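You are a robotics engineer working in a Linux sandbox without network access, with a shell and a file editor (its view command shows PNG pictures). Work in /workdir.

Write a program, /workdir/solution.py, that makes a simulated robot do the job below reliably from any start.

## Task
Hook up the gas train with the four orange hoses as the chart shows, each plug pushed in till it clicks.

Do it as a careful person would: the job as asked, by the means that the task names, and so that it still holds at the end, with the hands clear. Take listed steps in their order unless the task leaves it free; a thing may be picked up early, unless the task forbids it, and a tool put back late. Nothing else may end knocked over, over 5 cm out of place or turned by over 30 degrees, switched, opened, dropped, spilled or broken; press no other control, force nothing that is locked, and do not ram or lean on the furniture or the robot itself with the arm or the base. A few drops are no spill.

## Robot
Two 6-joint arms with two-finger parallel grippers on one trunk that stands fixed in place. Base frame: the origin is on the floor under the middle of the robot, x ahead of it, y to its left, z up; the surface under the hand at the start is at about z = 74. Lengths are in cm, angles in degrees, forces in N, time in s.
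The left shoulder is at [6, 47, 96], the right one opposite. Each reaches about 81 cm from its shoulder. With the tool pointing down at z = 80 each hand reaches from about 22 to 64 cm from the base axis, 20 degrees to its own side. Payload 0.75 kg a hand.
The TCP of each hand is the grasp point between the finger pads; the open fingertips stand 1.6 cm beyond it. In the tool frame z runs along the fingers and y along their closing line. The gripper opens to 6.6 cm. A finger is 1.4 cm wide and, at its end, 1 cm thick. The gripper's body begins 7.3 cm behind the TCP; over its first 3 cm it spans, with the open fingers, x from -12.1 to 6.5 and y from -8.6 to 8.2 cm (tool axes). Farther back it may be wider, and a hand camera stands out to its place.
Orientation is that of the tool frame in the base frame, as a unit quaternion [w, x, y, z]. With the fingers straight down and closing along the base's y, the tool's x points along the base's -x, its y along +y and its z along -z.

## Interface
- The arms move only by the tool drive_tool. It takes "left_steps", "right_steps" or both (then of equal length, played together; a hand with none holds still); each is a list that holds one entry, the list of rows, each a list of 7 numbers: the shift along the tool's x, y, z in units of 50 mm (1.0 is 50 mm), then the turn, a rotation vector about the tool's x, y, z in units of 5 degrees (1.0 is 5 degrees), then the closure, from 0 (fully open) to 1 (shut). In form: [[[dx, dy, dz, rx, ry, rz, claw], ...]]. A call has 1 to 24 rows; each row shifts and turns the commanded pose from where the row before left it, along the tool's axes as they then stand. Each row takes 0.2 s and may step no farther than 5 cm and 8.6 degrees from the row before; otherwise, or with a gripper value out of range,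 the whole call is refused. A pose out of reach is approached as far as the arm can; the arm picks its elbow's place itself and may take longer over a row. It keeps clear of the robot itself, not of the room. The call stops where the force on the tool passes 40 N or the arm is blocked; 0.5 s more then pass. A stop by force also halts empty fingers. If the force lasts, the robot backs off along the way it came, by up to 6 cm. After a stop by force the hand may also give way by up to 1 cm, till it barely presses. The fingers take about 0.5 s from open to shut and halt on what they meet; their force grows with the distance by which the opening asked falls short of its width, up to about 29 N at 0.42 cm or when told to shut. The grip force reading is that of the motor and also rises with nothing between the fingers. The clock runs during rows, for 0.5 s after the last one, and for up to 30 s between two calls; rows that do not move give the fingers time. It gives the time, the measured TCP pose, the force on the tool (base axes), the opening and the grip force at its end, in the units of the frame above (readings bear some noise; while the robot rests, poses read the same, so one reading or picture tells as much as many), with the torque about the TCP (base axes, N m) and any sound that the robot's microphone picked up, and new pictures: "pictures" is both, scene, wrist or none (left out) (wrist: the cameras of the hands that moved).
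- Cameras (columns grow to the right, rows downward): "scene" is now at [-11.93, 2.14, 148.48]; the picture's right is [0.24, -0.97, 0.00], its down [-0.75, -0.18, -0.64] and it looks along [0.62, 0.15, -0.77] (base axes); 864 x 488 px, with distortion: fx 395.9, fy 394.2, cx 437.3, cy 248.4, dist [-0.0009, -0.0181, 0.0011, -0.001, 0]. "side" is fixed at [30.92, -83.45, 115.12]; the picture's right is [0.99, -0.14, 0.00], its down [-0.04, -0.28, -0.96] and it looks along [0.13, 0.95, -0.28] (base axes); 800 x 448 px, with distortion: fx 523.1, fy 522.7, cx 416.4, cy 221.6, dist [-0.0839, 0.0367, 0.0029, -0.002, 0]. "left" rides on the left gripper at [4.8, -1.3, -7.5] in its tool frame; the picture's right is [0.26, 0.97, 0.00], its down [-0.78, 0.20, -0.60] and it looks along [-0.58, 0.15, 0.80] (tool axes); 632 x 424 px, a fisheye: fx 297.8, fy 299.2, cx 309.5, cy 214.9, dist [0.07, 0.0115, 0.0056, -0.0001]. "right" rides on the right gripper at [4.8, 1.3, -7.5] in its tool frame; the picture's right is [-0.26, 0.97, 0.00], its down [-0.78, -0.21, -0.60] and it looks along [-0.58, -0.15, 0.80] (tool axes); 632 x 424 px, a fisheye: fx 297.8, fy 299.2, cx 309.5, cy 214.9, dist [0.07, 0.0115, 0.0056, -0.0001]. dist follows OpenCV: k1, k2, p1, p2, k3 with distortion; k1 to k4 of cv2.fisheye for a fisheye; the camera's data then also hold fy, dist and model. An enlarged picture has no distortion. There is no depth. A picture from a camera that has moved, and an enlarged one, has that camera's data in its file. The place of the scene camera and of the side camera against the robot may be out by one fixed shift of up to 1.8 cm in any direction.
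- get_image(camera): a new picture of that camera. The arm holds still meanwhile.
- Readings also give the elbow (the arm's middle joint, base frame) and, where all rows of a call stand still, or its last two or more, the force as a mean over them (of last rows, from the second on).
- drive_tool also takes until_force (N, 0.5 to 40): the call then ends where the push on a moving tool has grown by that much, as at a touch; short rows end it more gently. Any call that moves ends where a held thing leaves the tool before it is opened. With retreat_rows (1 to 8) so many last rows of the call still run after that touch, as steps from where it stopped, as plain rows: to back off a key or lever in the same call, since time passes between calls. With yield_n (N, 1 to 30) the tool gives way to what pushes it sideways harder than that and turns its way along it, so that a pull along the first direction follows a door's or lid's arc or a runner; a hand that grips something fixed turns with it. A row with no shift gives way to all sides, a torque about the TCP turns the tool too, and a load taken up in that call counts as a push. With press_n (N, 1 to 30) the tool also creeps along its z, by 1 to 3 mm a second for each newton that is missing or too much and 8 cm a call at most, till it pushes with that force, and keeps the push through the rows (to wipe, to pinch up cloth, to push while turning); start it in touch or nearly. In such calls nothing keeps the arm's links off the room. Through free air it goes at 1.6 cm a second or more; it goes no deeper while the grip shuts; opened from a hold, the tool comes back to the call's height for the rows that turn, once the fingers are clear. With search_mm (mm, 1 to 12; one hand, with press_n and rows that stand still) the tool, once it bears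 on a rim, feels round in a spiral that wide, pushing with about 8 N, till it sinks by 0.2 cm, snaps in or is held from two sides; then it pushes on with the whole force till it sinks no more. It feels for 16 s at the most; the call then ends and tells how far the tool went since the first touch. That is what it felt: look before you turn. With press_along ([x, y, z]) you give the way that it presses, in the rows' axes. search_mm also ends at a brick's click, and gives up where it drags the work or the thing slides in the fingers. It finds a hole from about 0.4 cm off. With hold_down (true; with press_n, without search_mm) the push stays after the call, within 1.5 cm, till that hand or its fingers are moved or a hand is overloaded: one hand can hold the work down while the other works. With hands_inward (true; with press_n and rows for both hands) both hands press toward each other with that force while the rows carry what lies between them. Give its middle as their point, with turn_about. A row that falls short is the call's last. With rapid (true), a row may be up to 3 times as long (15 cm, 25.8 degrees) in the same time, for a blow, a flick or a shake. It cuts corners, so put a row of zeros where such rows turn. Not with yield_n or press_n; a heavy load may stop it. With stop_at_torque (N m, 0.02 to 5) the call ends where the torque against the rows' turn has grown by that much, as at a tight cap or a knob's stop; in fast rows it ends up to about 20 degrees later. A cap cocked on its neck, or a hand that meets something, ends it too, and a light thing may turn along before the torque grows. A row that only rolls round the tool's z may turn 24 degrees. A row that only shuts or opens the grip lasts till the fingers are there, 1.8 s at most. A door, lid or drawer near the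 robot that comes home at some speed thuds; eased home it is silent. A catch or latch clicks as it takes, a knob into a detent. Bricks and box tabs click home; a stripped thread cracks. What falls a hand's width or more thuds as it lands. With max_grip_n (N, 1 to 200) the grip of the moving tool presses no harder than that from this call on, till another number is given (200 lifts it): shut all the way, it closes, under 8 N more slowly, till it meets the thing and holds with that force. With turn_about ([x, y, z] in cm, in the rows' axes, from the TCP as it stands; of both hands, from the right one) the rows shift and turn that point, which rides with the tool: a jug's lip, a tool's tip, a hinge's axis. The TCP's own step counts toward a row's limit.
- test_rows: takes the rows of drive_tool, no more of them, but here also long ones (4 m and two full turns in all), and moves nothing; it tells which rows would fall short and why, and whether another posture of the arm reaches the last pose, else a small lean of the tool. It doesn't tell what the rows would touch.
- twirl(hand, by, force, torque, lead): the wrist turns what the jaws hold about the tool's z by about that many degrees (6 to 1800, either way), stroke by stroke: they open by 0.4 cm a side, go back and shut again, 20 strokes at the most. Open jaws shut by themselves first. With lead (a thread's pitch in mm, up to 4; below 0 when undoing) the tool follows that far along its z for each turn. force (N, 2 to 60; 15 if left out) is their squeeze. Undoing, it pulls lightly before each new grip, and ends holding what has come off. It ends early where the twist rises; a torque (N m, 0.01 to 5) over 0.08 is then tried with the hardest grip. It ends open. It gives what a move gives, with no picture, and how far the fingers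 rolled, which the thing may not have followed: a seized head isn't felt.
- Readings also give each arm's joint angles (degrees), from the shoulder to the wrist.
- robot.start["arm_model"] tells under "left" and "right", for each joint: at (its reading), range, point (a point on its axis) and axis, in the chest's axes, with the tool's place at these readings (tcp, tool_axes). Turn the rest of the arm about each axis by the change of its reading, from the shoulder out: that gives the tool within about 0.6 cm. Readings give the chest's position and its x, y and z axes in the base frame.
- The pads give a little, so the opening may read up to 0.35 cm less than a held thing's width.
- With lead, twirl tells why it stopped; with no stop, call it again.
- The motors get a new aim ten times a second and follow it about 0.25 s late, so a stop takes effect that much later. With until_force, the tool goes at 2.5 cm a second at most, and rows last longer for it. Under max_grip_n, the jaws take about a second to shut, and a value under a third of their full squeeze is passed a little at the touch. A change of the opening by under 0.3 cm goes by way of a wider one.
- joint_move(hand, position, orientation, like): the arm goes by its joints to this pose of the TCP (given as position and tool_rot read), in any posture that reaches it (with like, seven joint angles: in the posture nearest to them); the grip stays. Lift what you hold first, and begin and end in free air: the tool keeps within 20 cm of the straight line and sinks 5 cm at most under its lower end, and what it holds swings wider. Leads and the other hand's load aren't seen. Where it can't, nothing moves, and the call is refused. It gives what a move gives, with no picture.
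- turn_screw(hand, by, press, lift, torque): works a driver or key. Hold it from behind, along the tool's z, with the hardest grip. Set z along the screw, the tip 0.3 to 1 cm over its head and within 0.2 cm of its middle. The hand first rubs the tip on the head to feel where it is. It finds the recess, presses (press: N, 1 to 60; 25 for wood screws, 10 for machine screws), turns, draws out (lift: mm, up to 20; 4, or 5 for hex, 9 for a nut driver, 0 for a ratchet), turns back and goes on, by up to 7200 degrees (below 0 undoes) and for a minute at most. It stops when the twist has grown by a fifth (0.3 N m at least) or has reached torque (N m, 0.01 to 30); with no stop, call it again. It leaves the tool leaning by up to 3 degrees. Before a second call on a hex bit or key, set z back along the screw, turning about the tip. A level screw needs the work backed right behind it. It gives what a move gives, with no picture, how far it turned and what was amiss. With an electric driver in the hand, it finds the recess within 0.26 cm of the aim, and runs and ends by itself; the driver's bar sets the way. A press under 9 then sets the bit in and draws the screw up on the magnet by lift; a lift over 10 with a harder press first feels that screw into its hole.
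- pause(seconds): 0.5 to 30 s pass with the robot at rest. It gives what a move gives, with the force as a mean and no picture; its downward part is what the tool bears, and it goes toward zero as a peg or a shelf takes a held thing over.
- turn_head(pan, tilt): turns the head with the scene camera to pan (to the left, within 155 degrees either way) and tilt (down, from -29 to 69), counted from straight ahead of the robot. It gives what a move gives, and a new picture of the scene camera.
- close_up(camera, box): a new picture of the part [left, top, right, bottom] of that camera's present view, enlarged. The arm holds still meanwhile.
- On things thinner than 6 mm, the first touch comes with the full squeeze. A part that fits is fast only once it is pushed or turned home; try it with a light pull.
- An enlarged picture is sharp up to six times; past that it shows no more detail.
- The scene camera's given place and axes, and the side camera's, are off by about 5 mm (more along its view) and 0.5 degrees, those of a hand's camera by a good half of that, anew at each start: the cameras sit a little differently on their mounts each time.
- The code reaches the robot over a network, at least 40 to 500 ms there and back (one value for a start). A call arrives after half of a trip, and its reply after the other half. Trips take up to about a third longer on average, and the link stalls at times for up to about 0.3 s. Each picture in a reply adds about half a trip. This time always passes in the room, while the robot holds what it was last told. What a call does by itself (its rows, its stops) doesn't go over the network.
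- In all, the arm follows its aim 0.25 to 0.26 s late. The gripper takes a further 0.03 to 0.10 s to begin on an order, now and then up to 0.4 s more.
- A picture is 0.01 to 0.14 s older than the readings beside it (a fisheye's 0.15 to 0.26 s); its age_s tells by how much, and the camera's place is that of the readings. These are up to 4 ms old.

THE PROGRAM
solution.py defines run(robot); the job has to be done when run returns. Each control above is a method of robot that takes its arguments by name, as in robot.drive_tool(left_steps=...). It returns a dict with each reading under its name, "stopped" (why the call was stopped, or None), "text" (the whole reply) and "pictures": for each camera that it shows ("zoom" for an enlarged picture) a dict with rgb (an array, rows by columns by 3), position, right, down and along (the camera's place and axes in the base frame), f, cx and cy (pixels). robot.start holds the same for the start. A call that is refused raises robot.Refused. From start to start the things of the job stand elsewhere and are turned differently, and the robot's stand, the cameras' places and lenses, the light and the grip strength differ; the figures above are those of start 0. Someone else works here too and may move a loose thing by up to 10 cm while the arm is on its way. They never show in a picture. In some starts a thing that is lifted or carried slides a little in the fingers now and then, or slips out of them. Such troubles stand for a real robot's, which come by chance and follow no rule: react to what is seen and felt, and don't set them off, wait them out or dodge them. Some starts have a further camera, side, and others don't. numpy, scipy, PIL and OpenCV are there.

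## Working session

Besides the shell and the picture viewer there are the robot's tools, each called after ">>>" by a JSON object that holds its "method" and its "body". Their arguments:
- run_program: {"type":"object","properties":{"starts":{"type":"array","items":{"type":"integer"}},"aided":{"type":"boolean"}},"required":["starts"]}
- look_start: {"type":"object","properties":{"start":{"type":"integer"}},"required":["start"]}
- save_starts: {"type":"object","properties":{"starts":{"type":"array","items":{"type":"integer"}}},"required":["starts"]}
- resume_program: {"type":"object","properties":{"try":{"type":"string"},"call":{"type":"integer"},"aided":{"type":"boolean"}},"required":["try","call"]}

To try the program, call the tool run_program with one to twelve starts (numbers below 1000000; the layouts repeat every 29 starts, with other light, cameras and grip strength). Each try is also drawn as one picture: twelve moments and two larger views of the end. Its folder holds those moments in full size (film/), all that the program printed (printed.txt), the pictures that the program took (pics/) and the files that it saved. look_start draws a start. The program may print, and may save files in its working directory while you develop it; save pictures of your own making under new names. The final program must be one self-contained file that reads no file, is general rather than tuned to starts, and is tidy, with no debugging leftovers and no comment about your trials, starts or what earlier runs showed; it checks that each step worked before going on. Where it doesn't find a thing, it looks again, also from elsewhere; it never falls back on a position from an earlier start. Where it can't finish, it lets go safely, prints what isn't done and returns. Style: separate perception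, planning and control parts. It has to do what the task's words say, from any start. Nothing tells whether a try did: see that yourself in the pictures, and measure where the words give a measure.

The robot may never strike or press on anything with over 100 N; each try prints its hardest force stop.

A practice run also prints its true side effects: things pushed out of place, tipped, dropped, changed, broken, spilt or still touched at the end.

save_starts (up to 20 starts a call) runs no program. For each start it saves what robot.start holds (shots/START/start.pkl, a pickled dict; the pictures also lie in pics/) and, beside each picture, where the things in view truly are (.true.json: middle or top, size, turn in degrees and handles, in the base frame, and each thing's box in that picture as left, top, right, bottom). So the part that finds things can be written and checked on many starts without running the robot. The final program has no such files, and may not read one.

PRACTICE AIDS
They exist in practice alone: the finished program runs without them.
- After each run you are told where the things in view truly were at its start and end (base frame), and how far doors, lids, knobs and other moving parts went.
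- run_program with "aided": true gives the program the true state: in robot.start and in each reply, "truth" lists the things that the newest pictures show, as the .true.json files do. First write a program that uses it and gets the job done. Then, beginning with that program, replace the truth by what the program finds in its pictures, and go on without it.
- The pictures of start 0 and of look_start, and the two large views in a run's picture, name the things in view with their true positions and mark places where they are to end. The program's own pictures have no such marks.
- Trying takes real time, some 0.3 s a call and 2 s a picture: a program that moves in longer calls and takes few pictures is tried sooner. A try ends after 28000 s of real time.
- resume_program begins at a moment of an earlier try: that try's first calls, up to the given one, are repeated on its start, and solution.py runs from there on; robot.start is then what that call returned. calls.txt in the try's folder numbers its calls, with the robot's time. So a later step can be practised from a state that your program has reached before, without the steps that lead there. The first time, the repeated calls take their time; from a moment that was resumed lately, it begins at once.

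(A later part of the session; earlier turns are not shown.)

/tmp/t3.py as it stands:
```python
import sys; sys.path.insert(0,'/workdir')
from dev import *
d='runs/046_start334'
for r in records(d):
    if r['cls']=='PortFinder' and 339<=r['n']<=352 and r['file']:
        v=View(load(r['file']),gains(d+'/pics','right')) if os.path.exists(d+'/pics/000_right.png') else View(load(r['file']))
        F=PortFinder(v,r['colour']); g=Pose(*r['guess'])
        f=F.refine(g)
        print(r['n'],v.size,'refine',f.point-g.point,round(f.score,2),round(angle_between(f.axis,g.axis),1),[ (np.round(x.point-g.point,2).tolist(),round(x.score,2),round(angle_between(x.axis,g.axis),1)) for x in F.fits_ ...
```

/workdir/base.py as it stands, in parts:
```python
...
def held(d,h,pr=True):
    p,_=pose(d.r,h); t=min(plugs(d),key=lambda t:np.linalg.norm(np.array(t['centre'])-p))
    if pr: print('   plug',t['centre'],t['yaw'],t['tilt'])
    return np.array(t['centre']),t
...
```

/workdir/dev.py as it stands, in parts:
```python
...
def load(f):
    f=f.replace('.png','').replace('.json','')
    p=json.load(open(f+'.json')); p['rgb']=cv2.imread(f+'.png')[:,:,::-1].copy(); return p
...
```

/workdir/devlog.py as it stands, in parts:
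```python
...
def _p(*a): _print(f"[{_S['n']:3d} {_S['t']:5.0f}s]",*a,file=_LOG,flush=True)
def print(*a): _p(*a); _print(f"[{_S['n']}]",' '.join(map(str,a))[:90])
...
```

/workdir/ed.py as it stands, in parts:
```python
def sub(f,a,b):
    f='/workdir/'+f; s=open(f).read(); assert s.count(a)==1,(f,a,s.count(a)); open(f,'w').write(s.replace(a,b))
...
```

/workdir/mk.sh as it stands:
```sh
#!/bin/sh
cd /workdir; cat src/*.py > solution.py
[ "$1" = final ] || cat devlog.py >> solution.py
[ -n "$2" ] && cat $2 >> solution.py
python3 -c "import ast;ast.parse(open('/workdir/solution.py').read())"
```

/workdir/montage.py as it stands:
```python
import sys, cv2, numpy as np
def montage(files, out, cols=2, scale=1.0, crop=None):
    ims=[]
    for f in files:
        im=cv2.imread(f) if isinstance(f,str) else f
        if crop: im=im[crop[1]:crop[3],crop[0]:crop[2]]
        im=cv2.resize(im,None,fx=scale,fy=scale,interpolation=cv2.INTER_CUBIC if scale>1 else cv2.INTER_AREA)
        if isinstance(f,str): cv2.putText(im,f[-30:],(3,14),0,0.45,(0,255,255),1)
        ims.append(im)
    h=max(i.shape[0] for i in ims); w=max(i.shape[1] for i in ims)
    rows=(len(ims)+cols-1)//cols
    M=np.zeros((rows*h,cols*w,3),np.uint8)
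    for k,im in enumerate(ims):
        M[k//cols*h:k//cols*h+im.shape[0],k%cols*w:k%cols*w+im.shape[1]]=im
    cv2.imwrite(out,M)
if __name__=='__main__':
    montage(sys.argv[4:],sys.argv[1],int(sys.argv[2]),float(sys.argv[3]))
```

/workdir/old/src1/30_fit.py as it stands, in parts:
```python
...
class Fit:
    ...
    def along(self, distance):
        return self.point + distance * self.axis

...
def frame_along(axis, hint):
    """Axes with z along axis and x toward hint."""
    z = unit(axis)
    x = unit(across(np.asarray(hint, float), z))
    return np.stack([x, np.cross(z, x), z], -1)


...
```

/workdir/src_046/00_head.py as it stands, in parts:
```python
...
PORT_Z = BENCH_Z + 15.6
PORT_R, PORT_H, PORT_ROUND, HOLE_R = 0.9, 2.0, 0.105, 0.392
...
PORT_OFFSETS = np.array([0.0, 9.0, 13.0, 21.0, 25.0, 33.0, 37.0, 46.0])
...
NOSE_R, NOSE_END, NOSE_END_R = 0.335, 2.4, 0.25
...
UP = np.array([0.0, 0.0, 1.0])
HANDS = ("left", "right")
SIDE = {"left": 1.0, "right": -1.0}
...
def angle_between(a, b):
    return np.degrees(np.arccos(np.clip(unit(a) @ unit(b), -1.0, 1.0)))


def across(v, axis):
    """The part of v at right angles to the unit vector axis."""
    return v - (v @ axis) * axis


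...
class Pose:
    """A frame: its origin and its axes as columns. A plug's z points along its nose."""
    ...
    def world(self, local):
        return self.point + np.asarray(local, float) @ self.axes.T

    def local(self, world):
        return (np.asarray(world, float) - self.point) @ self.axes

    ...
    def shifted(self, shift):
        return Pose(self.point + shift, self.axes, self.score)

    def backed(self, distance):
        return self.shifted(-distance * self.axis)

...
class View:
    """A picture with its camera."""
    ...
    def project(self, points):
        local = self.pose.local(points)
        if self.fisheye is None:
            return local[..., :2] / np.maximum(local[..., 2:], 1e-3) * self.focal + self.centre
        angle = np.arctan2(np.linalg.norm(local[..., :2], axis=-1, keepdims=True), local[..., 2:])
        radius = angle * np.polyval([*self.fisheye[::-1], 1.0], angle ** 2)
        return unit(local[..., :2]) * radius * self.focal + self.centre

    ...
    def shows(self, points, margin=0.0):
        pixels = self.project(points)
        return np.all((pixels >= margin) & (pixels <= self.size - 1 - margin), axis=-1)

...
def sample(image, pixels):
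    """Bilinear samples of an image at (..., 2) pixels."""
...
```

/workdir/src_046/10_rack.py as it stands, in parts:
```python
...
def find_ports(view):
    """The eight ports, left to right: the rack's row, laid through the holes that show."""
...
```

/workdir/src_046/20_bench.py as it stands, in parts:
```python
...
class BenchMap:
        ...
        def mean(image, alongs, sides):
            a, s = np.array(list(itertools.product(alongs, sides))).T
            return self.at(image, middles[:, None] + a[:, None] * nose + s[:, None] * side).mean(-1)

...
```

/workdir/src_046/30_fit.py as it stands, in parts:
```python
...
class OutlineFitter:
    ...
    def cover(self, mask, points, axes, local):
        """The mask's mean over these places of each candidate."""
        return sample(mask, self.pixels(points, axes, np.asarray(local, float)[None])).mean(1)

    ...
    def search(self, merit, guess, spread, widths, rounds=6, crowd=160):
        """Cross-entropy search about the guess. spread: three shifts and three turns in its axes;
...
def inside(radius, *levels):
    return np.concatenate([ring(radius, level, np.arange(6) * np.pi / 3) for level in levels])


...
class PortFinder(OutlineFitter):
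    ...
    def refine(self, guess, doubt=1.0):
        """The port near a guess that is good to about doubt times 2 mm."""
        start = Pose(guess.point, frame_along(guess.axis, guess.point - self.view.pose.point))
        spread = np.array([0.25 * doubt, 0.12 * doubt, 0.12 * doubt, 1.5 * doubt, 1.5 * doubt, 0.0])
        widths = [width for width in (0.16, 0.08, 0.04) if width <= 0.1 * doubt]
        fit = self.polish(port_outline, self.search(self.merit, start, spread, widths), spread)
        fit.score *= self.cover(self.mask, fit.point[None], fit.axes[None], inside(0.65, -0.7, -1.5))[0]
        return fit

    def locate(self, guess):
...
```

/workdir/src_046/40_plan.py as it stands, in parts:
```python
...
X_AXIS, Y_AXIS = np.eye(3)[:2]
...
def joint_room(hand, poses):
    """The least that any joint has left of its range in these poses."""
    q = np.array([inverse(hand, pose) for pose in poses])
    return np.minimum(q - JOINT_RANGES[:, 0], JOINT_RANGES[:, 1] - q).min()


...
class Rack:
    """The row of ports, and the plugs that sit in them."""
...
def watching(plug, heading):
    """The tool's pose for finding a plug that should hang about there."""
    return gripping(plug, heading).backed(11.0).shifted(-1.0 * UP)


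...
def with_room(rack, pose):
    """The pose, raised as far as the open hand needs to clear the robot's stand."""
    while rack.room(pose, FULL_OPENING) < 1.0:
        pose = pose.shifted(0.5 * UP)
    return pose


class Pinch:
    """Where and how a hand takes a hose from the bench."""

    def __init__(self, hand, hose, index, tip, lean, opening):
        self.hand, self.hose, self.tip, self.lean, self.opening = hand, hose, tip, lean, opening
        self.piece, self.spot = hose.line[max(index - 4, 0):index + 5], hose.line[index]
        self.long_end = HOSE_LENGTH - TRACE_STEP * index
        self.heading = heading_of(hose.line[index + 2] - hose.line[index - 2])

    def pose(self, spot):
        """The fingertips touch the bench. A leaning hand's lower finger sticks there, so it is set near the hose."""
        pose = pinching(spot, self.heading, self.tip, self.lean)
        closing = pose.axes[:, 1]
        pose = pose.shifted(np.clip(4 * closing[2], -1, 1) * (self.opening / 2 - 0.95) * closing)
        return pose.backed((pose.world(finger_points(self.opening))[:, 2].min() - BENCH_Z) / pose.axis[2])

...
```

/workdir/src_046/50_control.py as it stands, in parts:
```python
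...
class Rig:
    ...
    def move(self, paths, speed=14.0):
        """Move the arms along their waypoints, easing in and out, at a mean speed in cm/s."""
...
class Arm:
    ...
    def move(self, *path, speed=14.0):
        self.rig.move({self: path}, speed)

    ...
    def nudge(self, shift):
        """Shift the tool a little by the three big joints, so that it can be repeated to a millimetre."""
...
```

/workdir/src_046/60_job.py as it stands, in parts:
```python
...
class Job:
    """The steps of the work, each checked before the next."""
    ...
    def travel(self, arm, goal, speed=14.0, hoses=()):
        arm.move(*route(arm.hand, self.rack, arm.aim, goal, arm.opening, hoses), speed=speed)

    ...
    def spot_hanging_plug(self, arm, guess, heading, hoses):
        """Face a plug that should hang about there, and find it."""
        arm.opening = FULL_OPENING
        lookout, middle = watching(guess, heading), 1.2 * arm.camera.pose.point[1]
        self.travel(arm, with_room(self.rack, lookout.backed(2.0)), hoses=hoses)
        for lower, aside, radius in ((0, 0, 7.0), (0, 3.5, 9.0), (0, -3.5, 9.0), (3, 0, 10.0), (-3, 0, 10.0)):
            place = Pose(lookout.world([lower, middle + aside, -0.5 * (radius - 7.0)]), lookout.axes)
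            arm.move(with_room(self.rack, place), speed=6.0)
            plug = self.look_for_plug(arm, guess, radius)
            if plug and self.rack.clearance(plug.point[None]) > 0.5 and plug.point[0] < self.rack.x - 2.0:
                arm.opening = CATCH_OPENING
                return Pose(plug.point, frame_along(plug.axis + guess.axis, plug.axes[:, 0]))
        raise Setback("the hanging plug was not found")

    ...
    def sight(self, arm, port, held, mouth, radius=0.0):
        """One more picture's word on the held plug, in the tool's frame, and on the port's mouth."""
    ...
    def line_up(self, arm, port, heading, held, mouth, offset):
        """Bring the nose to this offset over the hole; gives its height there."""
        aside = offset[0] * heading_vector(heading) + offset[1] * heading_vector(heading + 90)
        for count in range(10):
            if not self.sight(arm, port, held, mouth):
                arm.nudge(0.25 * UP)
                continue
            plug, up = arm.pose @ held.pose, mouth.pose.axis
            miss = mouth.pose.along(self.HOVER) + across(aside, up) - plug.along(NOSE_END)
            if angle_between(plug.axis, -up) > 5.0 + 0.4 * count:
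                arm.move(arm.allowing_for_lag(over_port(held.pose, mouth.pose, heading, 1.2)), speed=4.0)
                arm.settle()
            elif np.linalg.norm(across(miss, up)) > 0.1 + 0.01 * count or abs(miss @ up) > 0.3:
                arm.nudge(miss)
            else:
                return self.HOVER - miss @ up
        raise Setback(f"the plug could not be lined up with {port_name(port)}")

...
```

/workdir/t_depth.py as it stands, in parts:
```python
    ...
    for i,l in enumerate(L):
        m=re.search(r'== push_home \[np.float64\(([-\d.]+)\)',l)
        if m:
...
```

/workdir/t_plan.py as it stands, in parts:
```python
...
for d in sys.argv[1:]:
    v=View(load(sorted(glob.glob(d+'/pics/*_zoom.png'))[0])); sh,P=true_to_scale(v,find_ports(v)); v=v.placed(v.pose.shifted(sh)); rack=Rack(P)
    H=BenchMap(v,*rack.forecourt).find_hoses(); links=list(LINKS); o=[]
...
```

```bash
cd /workdir && cat > /tmp/e1.py <<'EOF'
import sys; sys.path.insert(0,'/workdir')
from ed import *
sub('src/40_plan.py','''class Pinch:
''','''def lookouts(hand, rack, first):
    """Poses about the first from which to look for a hanging plug, each with a radius to search.
    The later ones stand farther off, lest the fingers sweep into a hose that has sagged."""
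    yield with_room(rack, first), 7.0
    for lower, outward, radius in ((0, 3.5, 9.0), (0, -3.5, 9.0), (3, 0, 10.0), (-3, 0, 10.0)):
        poses = [with_room(rack, first.shifted(first.axes @ [lower, outward * SIDE[hand], -back]))
                 for back in (4.0, 2.5, 1.0)]
        yield next((pose for pose in poses if joint_room(hand, [pose]) > 4), poses[-1]), radius


class Pinch:
''')
sub('src/60_job.py','''        lookout, middle = watching(guess, heading), 1.2 * arm.camera.pose.point[1]
        self.travel(arm, with_room(self.rack, lookout.backed(2.0)), hoses=hoses)
        for lower, aside, radius in ((0, 0, 7.0), (0, 3.5, 9.0), (0, -3.5, 9.0), (3, 0, 10.0), (-3, 0, 10.0)):
            place = Pose(lookout.world([lower, middle + aside, -0.5 * (radius - 7.0)]), lookout.axes)
            arm.move(with_room(self.rack, place), speed=6.0)
''','''        first = watching(guess, heading)
        self.travel(arm, with_room(self.rack, first.backed(2.0)), hoses=hoses)
        centred = first.shifted(1.2 * arm.camera.pose.point[1] * first.axes[:, 1])
        for lookout, radius in lookouts(arm.hand, self.rack, centred):
            arm.move(lookout, speed=6.0)
''')
sub('src/60_job.py','''            if not self.sight(arm, port, held, mouth):
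                arm.nudge(0.25 * UP)
                continue
            plug, up = arm.pose @ held.pose, mouth.pose.axis
            miss = mouth.pose.along(self.HOVER) + across(aside, up) - plug.along(NOSE_END)
            if angle_between(plug.axis, -up) > 5.0 + 0.4 * count:
''','''            seen = self.sight(arm, port, held, mouth)
            plug, up = arm.pose @ held.pose, mouth.pose.axis
            miss = mouth.pose.along(self.HOVER) + across(aside, up) - plug.along(NOSE_END)
            if not seen:
                arm.nudge(miss + (0.3, 0.0, 0.7)[count % 3] * up)
            elif angle_between(plug.axis, -up) > 5.0 + 0.4 * count:
''')
sub('src/30_fit.py','''        fit.score *= self.cover(self.mask, fit.point[None], fit.axes[None], inside(0.65, -0.7, -1.5))[0]
''','''        fit.score *= self.cover(self.mask, fit.point[None], fit.axes[None], inside(0.65, -0.7, -1.5))[0]
        fit.score /= max(self.view.shows(fit.world(inside(PORT_R, -0.2, -0.7, -1.2, -1.7))).mean(), 0.7)
''')
EOF
python3 /tmp/e1.py && ./mk.sh dev && python3 /tmp/t3.py | cut -c1-90; cat > /tmp/t4.py <<'EOF'
import sys; sys.path.insert(0,'/workdir')
from dev import *
for x in (42.5,47.5,52.5):
    rack=Rack(np.array([[x,26-o,PORT_Z] for o in PORT_OFFSETS]))
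    for hand in HANDS:
        for hd in (-20,0,20):
            plug=Pose([x-14,3.5*SIDE[hand],89],frame_along([0.15,0,-1],X_AXIS))
            f=watching(plug,hd*SIDE[hand])
            print(x,hand,hd,[(round(-f.local(p.point)[2],1),int(joint_room(hand,[p]))) for p,r in lookouts(hand,rack,f)])
EOF
python3 /tmp/t4.py | sed 's/np.float64//g'
```

```text
339 [632. 632.] refine [-0.19  0.05  0.24] 0.68 3.1 [([-0.2, 0.05, 0.24], np.float64(0.68)
341 [632. 632.] refine [ 0.17  0.23 -0.07] 0.35 0.6 [([0.18, 0.23, -0.08], np.float32(0.34
344 [632. 632.] refine [ 0.    0.33 -0.15] 0.49 0.4 [([0.0, 0.33, -0.15], np.float32(0.49)
346 [632. 632.] refine [ 0.01  0.32 -0.14] 0.5 0.4 [([-0.0, 0.31, -0.14], np.float32(0.5),
348 [632. 632.] refine [-0.01  0.31 -0.18] 0.49 0.6 [([0.01, 0.32, -0.19], np.float32(0.49
350 [632. 632.] refine [-0.02  0.32 -0.1 ] 0.51 0.3 [([-0.02, 0.32, -0.1], np.float32(0.51
352 [632. 632.] refine [ 0.01  0.3  -0.05] 0.46 0.6 [([0.02, 0.31, -0.05], np.float32(0.46
42.5 left -20 [((-0.0), 43), ((4.0), 42), ((4.0), 47), ((4.0), 38), ((4.0), 50)]
42.5 left 0 [((-0.0), 39), ((4.0), 38), ((4.0), 34), ((4.0), 36), ((4.0), 37)]
42.5 left 20 [((-0.0), 24), ((4.0), 21), ((4.0), 13), ((4.0), 17), ((4.0), 18)]
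42.5 right -20 [((-0.0), 43), ((4.0), 42), ((4.0), 47), ((4.0), 38), ((4.0), 50)]
42.5 right 0 [((-0.0), 39), ((4.0), 38), ((4.0), 34), ((4.0), 36), ((4.0), 37)]
42.5 right 20 [((-0.0), 24), ((4.0), 21), ((4.0), 13), ((4.0), 17), ((4.0), 18)]
47.5 left -20 [((-0.0), 43), ((4.0), 42), ((4.0), 47), ((4.0), 38), ((4.0), 51)]
47.5 left 0 [((-0.0), 39), ((4.0), 44), ((4.0), 35), ((4.0), 37), ((4.0), 42)]
47.5 left 20 [((-0.0), 24), ((4.0), 25), ((4.0), 14), ((4.0), 19), ((4.0), 23)]
47.5 right -20 [((-0.0), 43), ((4.0), 42), ((4.0), 47), ((4.0), 38), ((4.0), 51)]
47.5 right 0 [((-0.0), 39), ((4.0), 44), ((4.0), 35), ((4.0), 37), ((4.0), 42)]
47.5 right 20 [((-0.0), 24), ((4.0), 25), ((4.0), 14), ((4.0), 19), ((4.0), 23)]
52.5 left -20 [((-0.0), 43), ((4.0), 42), ((4.0), 48), ((4.0), 38), ((4.0), 48)]
52.5 left 0 [((-0.0), 39), ((4.0), 45), ((4.0), 36), ((4.0), 38), ((4.0), 44)]
52.5 left 20 [((-0.0), 24), ((4.0), 29), ((4.0), 14), ((4.0), 19), ((4.0), 26)]
52.5 right -20 [((-0.0), 43), ((4.0), 42), ((4.0), 48), ((4.0), 38), ((4.0), 48)]
52.5 right 0 [((-0.0), 39), ((4.0), 45), ((4.0), 36), ((4.0), 38), ((4.0), 44)]
52.5 right 20 [((-0.0), 24), ((4.0), 29), ((4.0), 14), ((4.0), 19), ((4.0), 26)]
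```

```bash
cd /workdir && rm -f v/a.png && cat > /tmp/t5.py <<'EOF'
import sys; sys.path.insert(0,'/workdir')
from dev import *
seen={}
for d in sorted(glob.glob('runs/0[34]*_start*'),reverse=True):
    s=int(d.split('start')[1].split('_')[0]); 
    if s%29 in seen: continue
    fs=sorted(glob.glob(d+'/pics/*_scene.png'))
    if len(fs)<2: continue
    v=View(load(fs[1])); z=sorted(glob.glob(d+'/pics/*_zoom.png'))[0]
    P=find_ports(View(load(z)))
    if P is None: continue
    c=P.mean(0); ys=np.linspace(22,-22,220); zs=np.linspace(118,88,150)
    g=np.array([[[c[0]+17,c[1]+y,zz] for y in ys] for zz in zs])
    im=sample(v.rgb,v.project(g))[:,:,::-1].copy(); cv2.putText(im,str(s%29),(2,14),0,0.5,(0,0,255),2)
    seen[s%29]=im
print(sorted(seen))
montage([seen[k] for k in sorted(seen)],'v/a.png',6,1.0)
EOF
python3 /tmp/t5.py
```

```text
[0, 1, 2, 3, 4, 5, 6, 7, 8, 9, 10, 11, 12, 13, 14, 15, 16, 17, 18, 19, 20, 21, 22, 23, 24, 25, 26, 27, 28]
```

View /workdir/v/a.png

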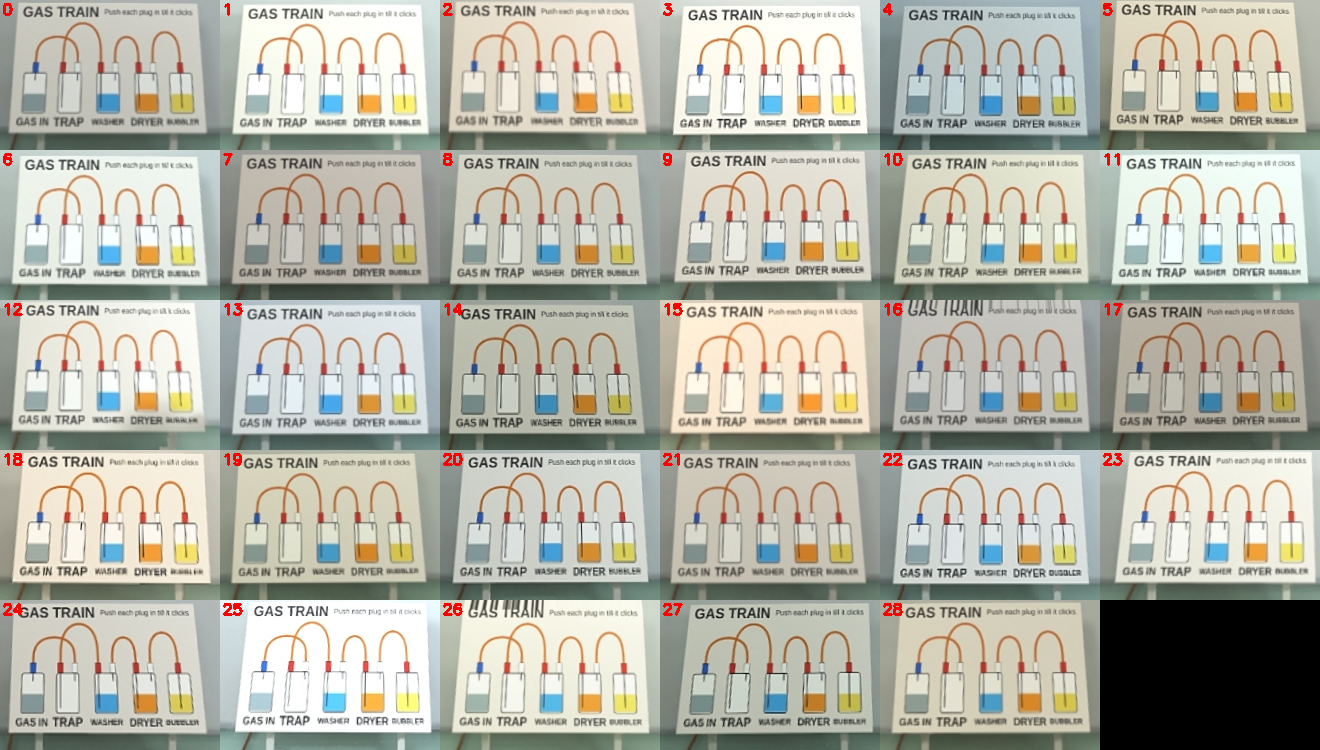

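```bash
cd /workdir && cat > x_looks.py <<'EOF'
# forced: first (and second) look for a hanging plug fails; first sight in line_up fails
_lfp=Job.look_for_plug; _X={'skip':0,'k':0,'blind':0}
_shp=Job.spot_hanging_plug
def _spot(self,*a):
    _X['k']+=1; _X['skip']=1+_X['k']%2; return _shp(self,*a)
Job.spot_hanging_plug=_spot
def _look(self,*a,**k):
    if _X['skip']: _X['skip']-=1; _p('FORCED miss'); return None
    return _lfp(self,*a,**k)
Job.look_for_plug=_look
_lu=Job.line_up; _si=Job.sight
def _line(self,*a):
    _X['blind']=_X['k']%3 if a[-1]==Job.TRIES[0] else 0; return _lu(self,*a)
def _sig(self,*a):
    if _X['blind']: _X['blind']-=1; _p('FORCED blind'); return None
    return _si(self,*a)
Job.line_up=_line; Job.sight=_sig
EOF
./mk.sh dev x_looks.py
```

```text
(no output)
```

>>> {"method": "run_program", "body": {"starts": [334,350,351,352]}}

```text
start 334: the program ran to its end; ended at 1031 s after 502 calls; force stops 0; side effects: none; picture: runs/047_start334/film.png
truly, at the start (base frame, cm): orange hose middle [45.4, 12.8, 74.4]; hose plug middle [45.3, 28.3, 74.7], turned -180.0 degrees; hose plug middle [45.6, -2.7, 74.7], turned -180.0 degrees; orange hose middle [40.6, 13.9, 74.4]; hose plug middle [41.2, 29.4, 74.7], turned 178.0 degrees; hose plug middle [40.0, -1.6, 74.7], turned 178.0 degrees; orange hose middle [37.8, -6.9, 74.4]; hose plug middle [39.4, 8.6, 74.7], turned 171.0 degrees; hose plug middle [38.1, -22.2, 74.7], turned -174.0 degrees; orange hose middle [33.1, 4.8, 74.4]; hose plug middle [35.3, 20.2, 74.7], turned 172.0 degrees; hose plug middle [31.3, -10.5, 74.7], turned 174.0 degrees; ampoule case middle [38.5, 47.0, 74.9], turned -10.0 degrees
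truly, at the end (base frame, cm): orange hose middle [51.6, 18.9, 98.6]; hose plug middle [52.5, 26.0, 90.8], turned 24.0 degrees; hose plug middle [52.5, 13.0, 90.8], turned -98.0 degrees; orange hose middle [52.2, -15.5, 99.0]; hose plug middle [52.5, -11.0, 90.8], turned 70.0 degrees; hose plug middle [52.5, -20.0, 90.8], turned 24.0 degrees; orange hose middle [52.3, 10.5, 98.8]; hose plug middle [52.5, 17.0, 90.8], turned 37.0 degrees; hose plug middle [52.5, 5.0, 90.8], turned -74.0 degrees; orange hose middle [52.3, -3.8, 98.9]; hose plug middle [52.5, 1.0, 90.8], turned -116.0 degrees; hose plug middle [52.5, -7.0, 90.8], turned 0.0 degrees; ampoule case middle [38.5, 47.0, 74.9], turned -10.0 degrees; brown mailer right inner wall middle [39.8, 56.3, 74.1], turned to 0.0 degrees (shut 90.0, open 0.0); brown mailer right wall top middle [39.8, 59.5, 74.1], turned to 0.0 degrees (shut 90.0, open 0.0); brown mailer right front ear middle [31.6, 63.6, 74.1], turned to -0.0 degrees (shut 90.0, open 0.0)
truly, parts that move: brown mailer right inner wall turns from 90 (shut) to 0 (open) degrees: 0 at the start, 0 to 0 on the way, 0 at the end; brown mailer right wall top turns from 90 (shut) to 0 (open) degrees: 0 at the start, 0 to 0 on the way, 0 at the end; brown mailer right front ear turns from 90 (shut) to 0 (open) degrees: -0 at the start, -0 to -0 on the way, -0 at the end; brown mailer right outer wall turns from 90 (shut) to 0 (open) degrees: -0 at the start, -0 to -0 on the way, -0 at the end
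[355] Setback: the fingers did not close well on one hose
[380] Setback: stopped in row 23 (right hand): the held thing left the tool; the commanded pose

start 350: the program ran to its end; ended at 1204 s after 552 calls; force stops 0; side effects: none; picture: runs/047_start350/film.png
truly, at the start (base frame, cm): orange hose middle [35.3, -11.5, 74.7]; hose plug middle [37.3, 3.8, 74.8], turned 175.0 degrees; hose plug middle [32.8, -26.8, 74.8], turned 170.0 degrees; orange hose middle [30.0, -3.1, 74.9]; hose plug middle [31.3, 12.3, 74.8], turned 177.0 degrees; hose plug middle [27.4, -18.3, 74.8], turned 162.0 degrees; orange hose middle [34.6, -21.3, 74.4]; hose plug middle [28.8, -6.9, 74.7], turned -157.0 degrees; hose plug middle [40.2, -35.7, 74.7], turned -159.0 degrees; orange hose middle [28.1, -14.2, 74.4]; hose plug middle [25.8, 1.1, 74.7], turned -171.0 degrees; hose plug middle [30.5, -29.5, 74.7], turned -171.0 degrees
truly, at the end (base frame, cm): orange hose middle [47.3, 1.4, 98.7]; hose plug middle [47.5, 7.0, 90.8], turned 33.0 degrees; hose plug middle [47.6, -5.0, 90.8], turned 110.0 degrees; orange hose middle [47.2, 9.6, 98.7]; hose plug middle [47.4, 16.0, 90.9], turned 55.0 degrees; hose plug middle [47.5, 3.0, 90.8], turned 7.0 degrees; orange hose middle [47.2, -12.5, 98.9]; hose plug middle [47.4, -9.0, 90.8], turned 117.0 degrees; hose plug middle [47.6, -17.0, 90.8], turned 117.0 degrees; orange hose middle [47.0, -25.1, 99.0]; hose plug middle [47.5, -21.0, 90.8], turned 122.0 degrees; hose plug middle [47.6, -30.0, 90.8], turned -12.0 degrees; ampoule case middle [33.5, 37.0, 74.9], turned -10.0 degrees; brown mailer right inner wall middle [34.7, 46.3, 74.1], turned to 0.0 degrees (shut 90.0, open 0.0); brown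 mailer right wall top middle [34.7, 49.5, 74.1], turned to 0.0 degrees (shut 90.0, open 0.0); brown mailer right front ear middle [26.6, 53.6, 74.1], turned to -0.0 degrees (shut 90.0, open 0.0)
truly, parts that move: brown mailer right inner wall turns from 90 (shut) to 0 (open) degrees: 0 at the start, 0 to 0 on the way, 0 at the end; brown mailer right wall top turns from 90 (shut) to 0 (open) degrees: 0 at the start, 0 to 0 on the way, 0 at the end; brown mailer right front ear turns from 90 (shut) to 0 (open) degrees: -0 at the start, -0 to -0 on the way, -0 at the end; brown mailer right outer wall turns from 90 (shut) to 0 (open) degrees: -0 at the start, -0 to -0 on the way, -0 at the end
[445] The hanging plug was badly gripped.

start 351: the program ran to its end; ended at 1103 s after 533 calls; force stops 0; side effects: none; picture: runs/047_start351/film.png
truly, at the start (base frame, cm): orange hose middle [44.3, 11.5, 74.4]; hose plug middle [45.2, 27.0, 74.7], turned 177.0 degrees; hose plug middle [43.4, -4.0, 74.7], turned 177.0 degrees; orange hose middle [39.1, 3.2, 74.4]; hose plug middle [39.0, 18.7, 74.7], turned -179.0 degrees; hose plug middle [39.4, -12.3, 74.7], turned -179.0 degrees; orange hose middle [34.0, 5.2, 74.4]; hose plug middle [33.3, 20.7, 74.7], turned -178.0 degrees; hose plug middle [34.6, -10.3, 74.7], turned -178.0 degrees; orange hose middle [28.5, 5.8, 74.4]; hose plug middle [29.2, 21.3, 74.7], turned 177.0 degrees; hose plug middle [27.9, -9.6, 74.7], turned 177.0 degrees
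truly, at the end (base frame, cm): orange hose middle [52.3, 19.4, 98.7]; hose plug middle [52.5, 26.0, 90.9], turned -8.0 degrees; hose plug middle [52.6, 13.0, 90.8], turned -36.0 degrees; orange hose middle [52.8, 10.2, 98.7]; hose plug middle [52.6, 17.0, 90.8], turned -120.0 degrees; hose plug middle [52.4, 5.0, 90.9], turned 51.0 degrees; orange hose middle [51.9, -3.5, 99.0]; hose plug middle [52.6, 1.1, 90.8], turned 3.0 degrees; hose plug middle [52.5, -7.0, 90.8], turned -102.0 degrees; orange hose middle [52.3, -15.4, 99.0]; hose plug middle [52.5, -11.0, 90.8], turned 64.0 degrees; hose plug middle [52.5, -20.1, 90.9], turned 32.0 degrees; ampoule case middle [38.5, 47.0, 74.9], turned -10.0 degrees; brown mailer right inner wall middle [39.8, 56.3, 74.1], turned to 0.0 degrees (shut 90.0, open 0.0); brown mailer right wall top middle [39.8, 59.5, 74.1], turned to 0.0 degrees (shut 90.0, open 0.0); brown mailer right front ear middle [31.6, 63.6, 74.1], turned to -0.0 degrees (shut 90.0, open 0.0)
truly, parts that move: brown mailer right inner wall turns from 90 (shut) to 0 (open) degrees: 0 at the start, 0 to 0 on the way, 0 at the end; brown mailer right wall top turns from 90 (shut) to 0 (open) degrees: 0 at the start, 0 to 0 on the way, 0 at the end; brown mailer right front ear turns from 90 (shut) to 0 (open) degrees: -0 at the start, -0 to -0 on the way, -0 at the end

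start 352: the program ran to its end; ended at 1437 s after 624 calls; force stops 0; side effects: none; picture: runs/047_start352/film.png
truly, at the start (base frame, cm): orange hose middle [44.4, 10.8, 74.4]; hose plug middle [44.8, 26.3, 74.7], turned 178.0 degrees; hose plug middle [44.0, -4.7, 74.7], turned 178.0 degrees; orange hose middle [40.2, -1.4, 74.4]; hose plug middle [40.9, 14.1, 74.7], turned 178.0 degrees; hose plug middle [39.4, -16.9, 74.7], turned 177.0 degrees; orange hose middle [39.3, 6.9, 74.7]; hose plug middle [38.2, 22.4, 74.7], turned -179.0 degrees; hose plug middle [41.9, -8.3, 74.8], turned -166.0 degrees; orange hose middle [32.2, -2.8, 74.4]; hose plug middle [32.3, 12.7, 74.7], turned 180.0 degrees; hose plug middle [32.4, -18.3, 74.7], turned -179.0 degrees
truly, at the end (base frame, cm): orange hose middle [52.5, 18.4, 93.0]; hose plug middle [52.5, 26.0, 90.9], turned -174.0 degrees; hose plug middle [56.1, 8.9, 83.1], turned 81.0 degrees; orange hose middle [52.6, 10.5, 98.7]; hose plug middle [52.6, 17.0, 90.9], turned -99.0 degrees; hose plug middle [52.4, 5.0, 90.9], turned -4.0 degrees; orange hose middle [52.3, -14.8, 98.9]; hose plug middle [52.5, -11.0, 90.8], turned 9.0 degrees; hose plug middle [52.6, -20.0, 90.8], turned 115.0 degrees; orange hose middle [52.1, -3.7, 98.9]; hose plug middle [52.5, 1.0, 90.8], turned -124.0 degrees; hose plug middle [52.4, -7.0, 90.8], turned -2.0 degrees; ampoule case middle [38.5, 47.0, 74.9], turned -10.0 degrees; brown mailer right inner wall middle [39.8, 56.3, 74.1], turned to 0.0 degrees (shut 90.0, open 0.0); brown mailer right wall top middle [39.8, 59.5, 74.1], turned to 0.0 degrees (shut 90.0, open 0.0); brown mailer right front ear middle [31.6, 63.6, 74.1], turned to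 -0.0 degrees (shut 90.0, open 0.0)
truly, parts that move: brown mailer right inner wall turns from 90 (shut) to 0 (open) degrees: 0 at the start, 0 to 0 on the way, 0 at the end; brown mailer right wall top turns from 90 (shut) to 0 (open) degrees: 0 at the start, 0 to 0 on the way, 0 at the end; brown mailer right front ear turns from 90 (shut) to 0 (open) degrees: -0 at the start, -0 to -0 on the way, -0 at the end
[32] The hanging plug was badly gripped.
[502] Setback: the plug in the blue port of the gas in could not be gripped
[590] Setback: the hose in the blue port of the gas in hangs out of reach
[592] Setback: the hose in the blue port of the gas in hangs out of reach
[594] Setback: the hose in the blue port of the gas in hangs out of reach
[596] Setback: the hose in the blue port of the gas in hangs out of reach
[598] Setback: the hose in the blue port of the gas in hangs out of reach
[600] Setback: the hose in the blue port of the gas in hangs out of reach
[602] Setback: the hose in the blue port of the gas in hangs out of reach
[604] Setback: the hose in the blue port of the gas in hangs out of reach
[606] Setback: the hose in the blue port of the gas in hangs out of reach
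[608] Setback: the hose in the blue port of the gas in hangs out of reach
[610] Setback: the hose in the blue port of the gas in hangs out of reach
[612] Setback: the hose in the blue port of the gas in hangs out of reach
[614] Setback: the hose in the blue port of the gas in hangs out of reach
[616] Setback: the hose in the blue port of the gas in hangs out of reach
[618] Setback: the hose in the blue port of the gas in hangs out of reach
[620] Setback: the hose in the blue port of the gas in hangs out of reach
[622] Setback: the hose in the blue port of the gas in hangs out of reach
[624] Setback: the hose in the blue port of the gas in hangs out of reach
[624] Not done: the blue port of the gas in is not joined to the white port of the trap.
```

```bash
cd /workdir && grep -n "PLAN\|ARCH\|swing\|Setback\|== plug_in\|snap" runs/047_start352/log.txt | grep -v snap_to | cut -c1-170 | sed -n 1,60p; ls -la --time-style=full-iso runs/047_start35*/log.txt runs/047_start334/log.txt | cut -c30-
```

```text
5:[  3     5s] PLAN (4, 5) left heading -15 arch -132.0 pinch [ 31.02 -12.06  74.37] long 23.5 hd 85 tip 0 lean 0 open 2.8 cpu 2.3
82:[ 47   122s] == plug_in [4, -15]
175:[102   235s]     l [52.   -0.46 92.34] F[ 1  2 10] w1.46 q[ 56  43  68 -65  40  82] ['heard: snap']
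183:[109   250s] ARCH -153
203:[122   285s] == plug_in [5, 0]
234:[141   330s]     r [51.19 -6.71 91.35] F[ 2  0 11] w1.4 q[ 55  38  81 -73  49 100] ['heard: snap']
243:[148   345s] PLAN (1, 3) left heading -5 arch -130.0 pinch [ 38.36 -12.65  74.37] long 25.5 hd 81 tip 0 lean 0 open 2.8 cpu 3.0
297:[181   434s] == plug_in [1, -5]
331:[202   478s]     l [51.67 15.35 92.07] F[ 7 -2 12] w1.39 q[ 47  25 104 -92  37 115] ['heard: snap']
339:[209   492s] ARCH -147
357:[220   524s] == plug_in [3, -10]
385:[238   562s]     l [51.43  3.43 92.37] F[ 3 -3 16] w1.41 q[ 56  38  81 -82  42 104] ['heard: snap']
394:[245   578s] PLAN (6, 7) right heading 0 arch 125.0 pinch [37.53 13.12 74.37] long 23.5 hd -95 tip 0 lean 0 open 2.8 cpu 2.4
436:[278   660s] == plug_in [7, 0]
471:[299   705s]     r [ 50.74 -19.76  91.52] F[ 6  3 10] w1.42 q[ 45  22 109 -87  38 114] ['heard: snap']
479:[306   720s] ARCH 153
499:[319   752s] == plug_in [6, 5]
533:[340   797s]     r [ 50.82 -10.93  91.56] F[ 5  4 13] w1.42 q[ 50  28  97 -81  34 103] ['heard: snap']
542:[347   813s] PLAN (0, 2) left heading 5 arch -120.0 pinch [42.8  -0.44 74.37] long 25.5 hd 96 tip 15 lean -20 open 2.8 cpu 1.3
608:[386   908s] == plug_in [0, 5]
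635:[403   941s]     l [52.31 24.32 92.02] F[ 4 -1  8] w1.5 q[ 40  20 112 -90  39 117] ['heard: snap']
643:[410   955s] ARCH -84
644:[410   955s] == swing_forward [0, 'left', 40, -10]
671:[435  1013s] ARCH -87
672:[435  1013s] == swing_forward [0, 'left', 40, -10]
699:[460  1074s] ARCH -87
700:[460  1074s] == swing_forward [0, 'left', 40, -10]
728:[486  1136s] ARCH -87
729:[486  1136s] == swing_forward [0, 'left', 40, -10]
747:[502  1178s] Setback: the plug in the blue port of the gas in could not be gripped
755:[508  1190s] ARCH -87
756:[508  1190s] == swing_forward [0, 'left', 40, -10]
789:[539  1262s] ARCH -87
790:[539  1262s] == swing_forward [0, 'left', 40, -10]
818:[565  1322s] ARCH -87
819:[565  1322s] == swing_forward [0, 'left', 40, -10]
846:[590  1384s] ARCH -87
847:[590  1384s] Setback: the hose in the blue port of the gas in hangs out of reach
851:[592  1387s] ARCH -87
852:[592  1387s] Setback: the hose in the blue port of the gas in hangs out of reach
856:[594  1390s] ARCH -87
857:[594  1390s] Setback: the hose in the blue port of the gas in hangs out of reach
861:[596  1393s] ARCH -87
862:[596  1393s] Setback: the hose in the blue port of the gas in hangs out of reach
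866:[598  1397s] ARCH -87
867:[598  1397s] Setback: the hose in the blue port of the gas in hangs out of reach
871:[600  1399s] ARCH -87
872:[600  1399s] Setback: the hose in the blue port of the gas in hangs out of reach
876:[602  1402s] ARCH -87
877:[602  1402s] Setback: the hose in the blue port of the gas in hangs out of reach
881:[604  1406s] ARCH -87
882:[604  1406s] Setback: the hose in the blue port of the gas in hangs out of reach
886:[606  1408s] ARCH -87
887:[606  1408s] Setback: the hose in the blue port of the gas in hangs out of reach
891:[608  1411s] ARCH -87
892:[608  1411s] Setback: the hose in the blue port of the gas in hangs out of reach
896:[610  1415s] ARCH -87
897:[610  1415s] Setback: the hose in the blue port of the gas in hangs out of reach
901:[612  1418s] ARCH -87
902:[612  1418s] Setback: the hose in the blue port of the gas in hangs out of reach
0 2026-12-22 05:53:31.444204502 +0000 runs/047_start334/log.txt
8 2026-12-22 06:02:51.668223809 +0000 runs/047_start350/log.txt
8 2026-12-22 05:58:33.120214899 +0000 runs/047_start351/log.txt
9 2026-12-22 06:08:02.776234532 +0000 runs/047_start352/log.txt
```

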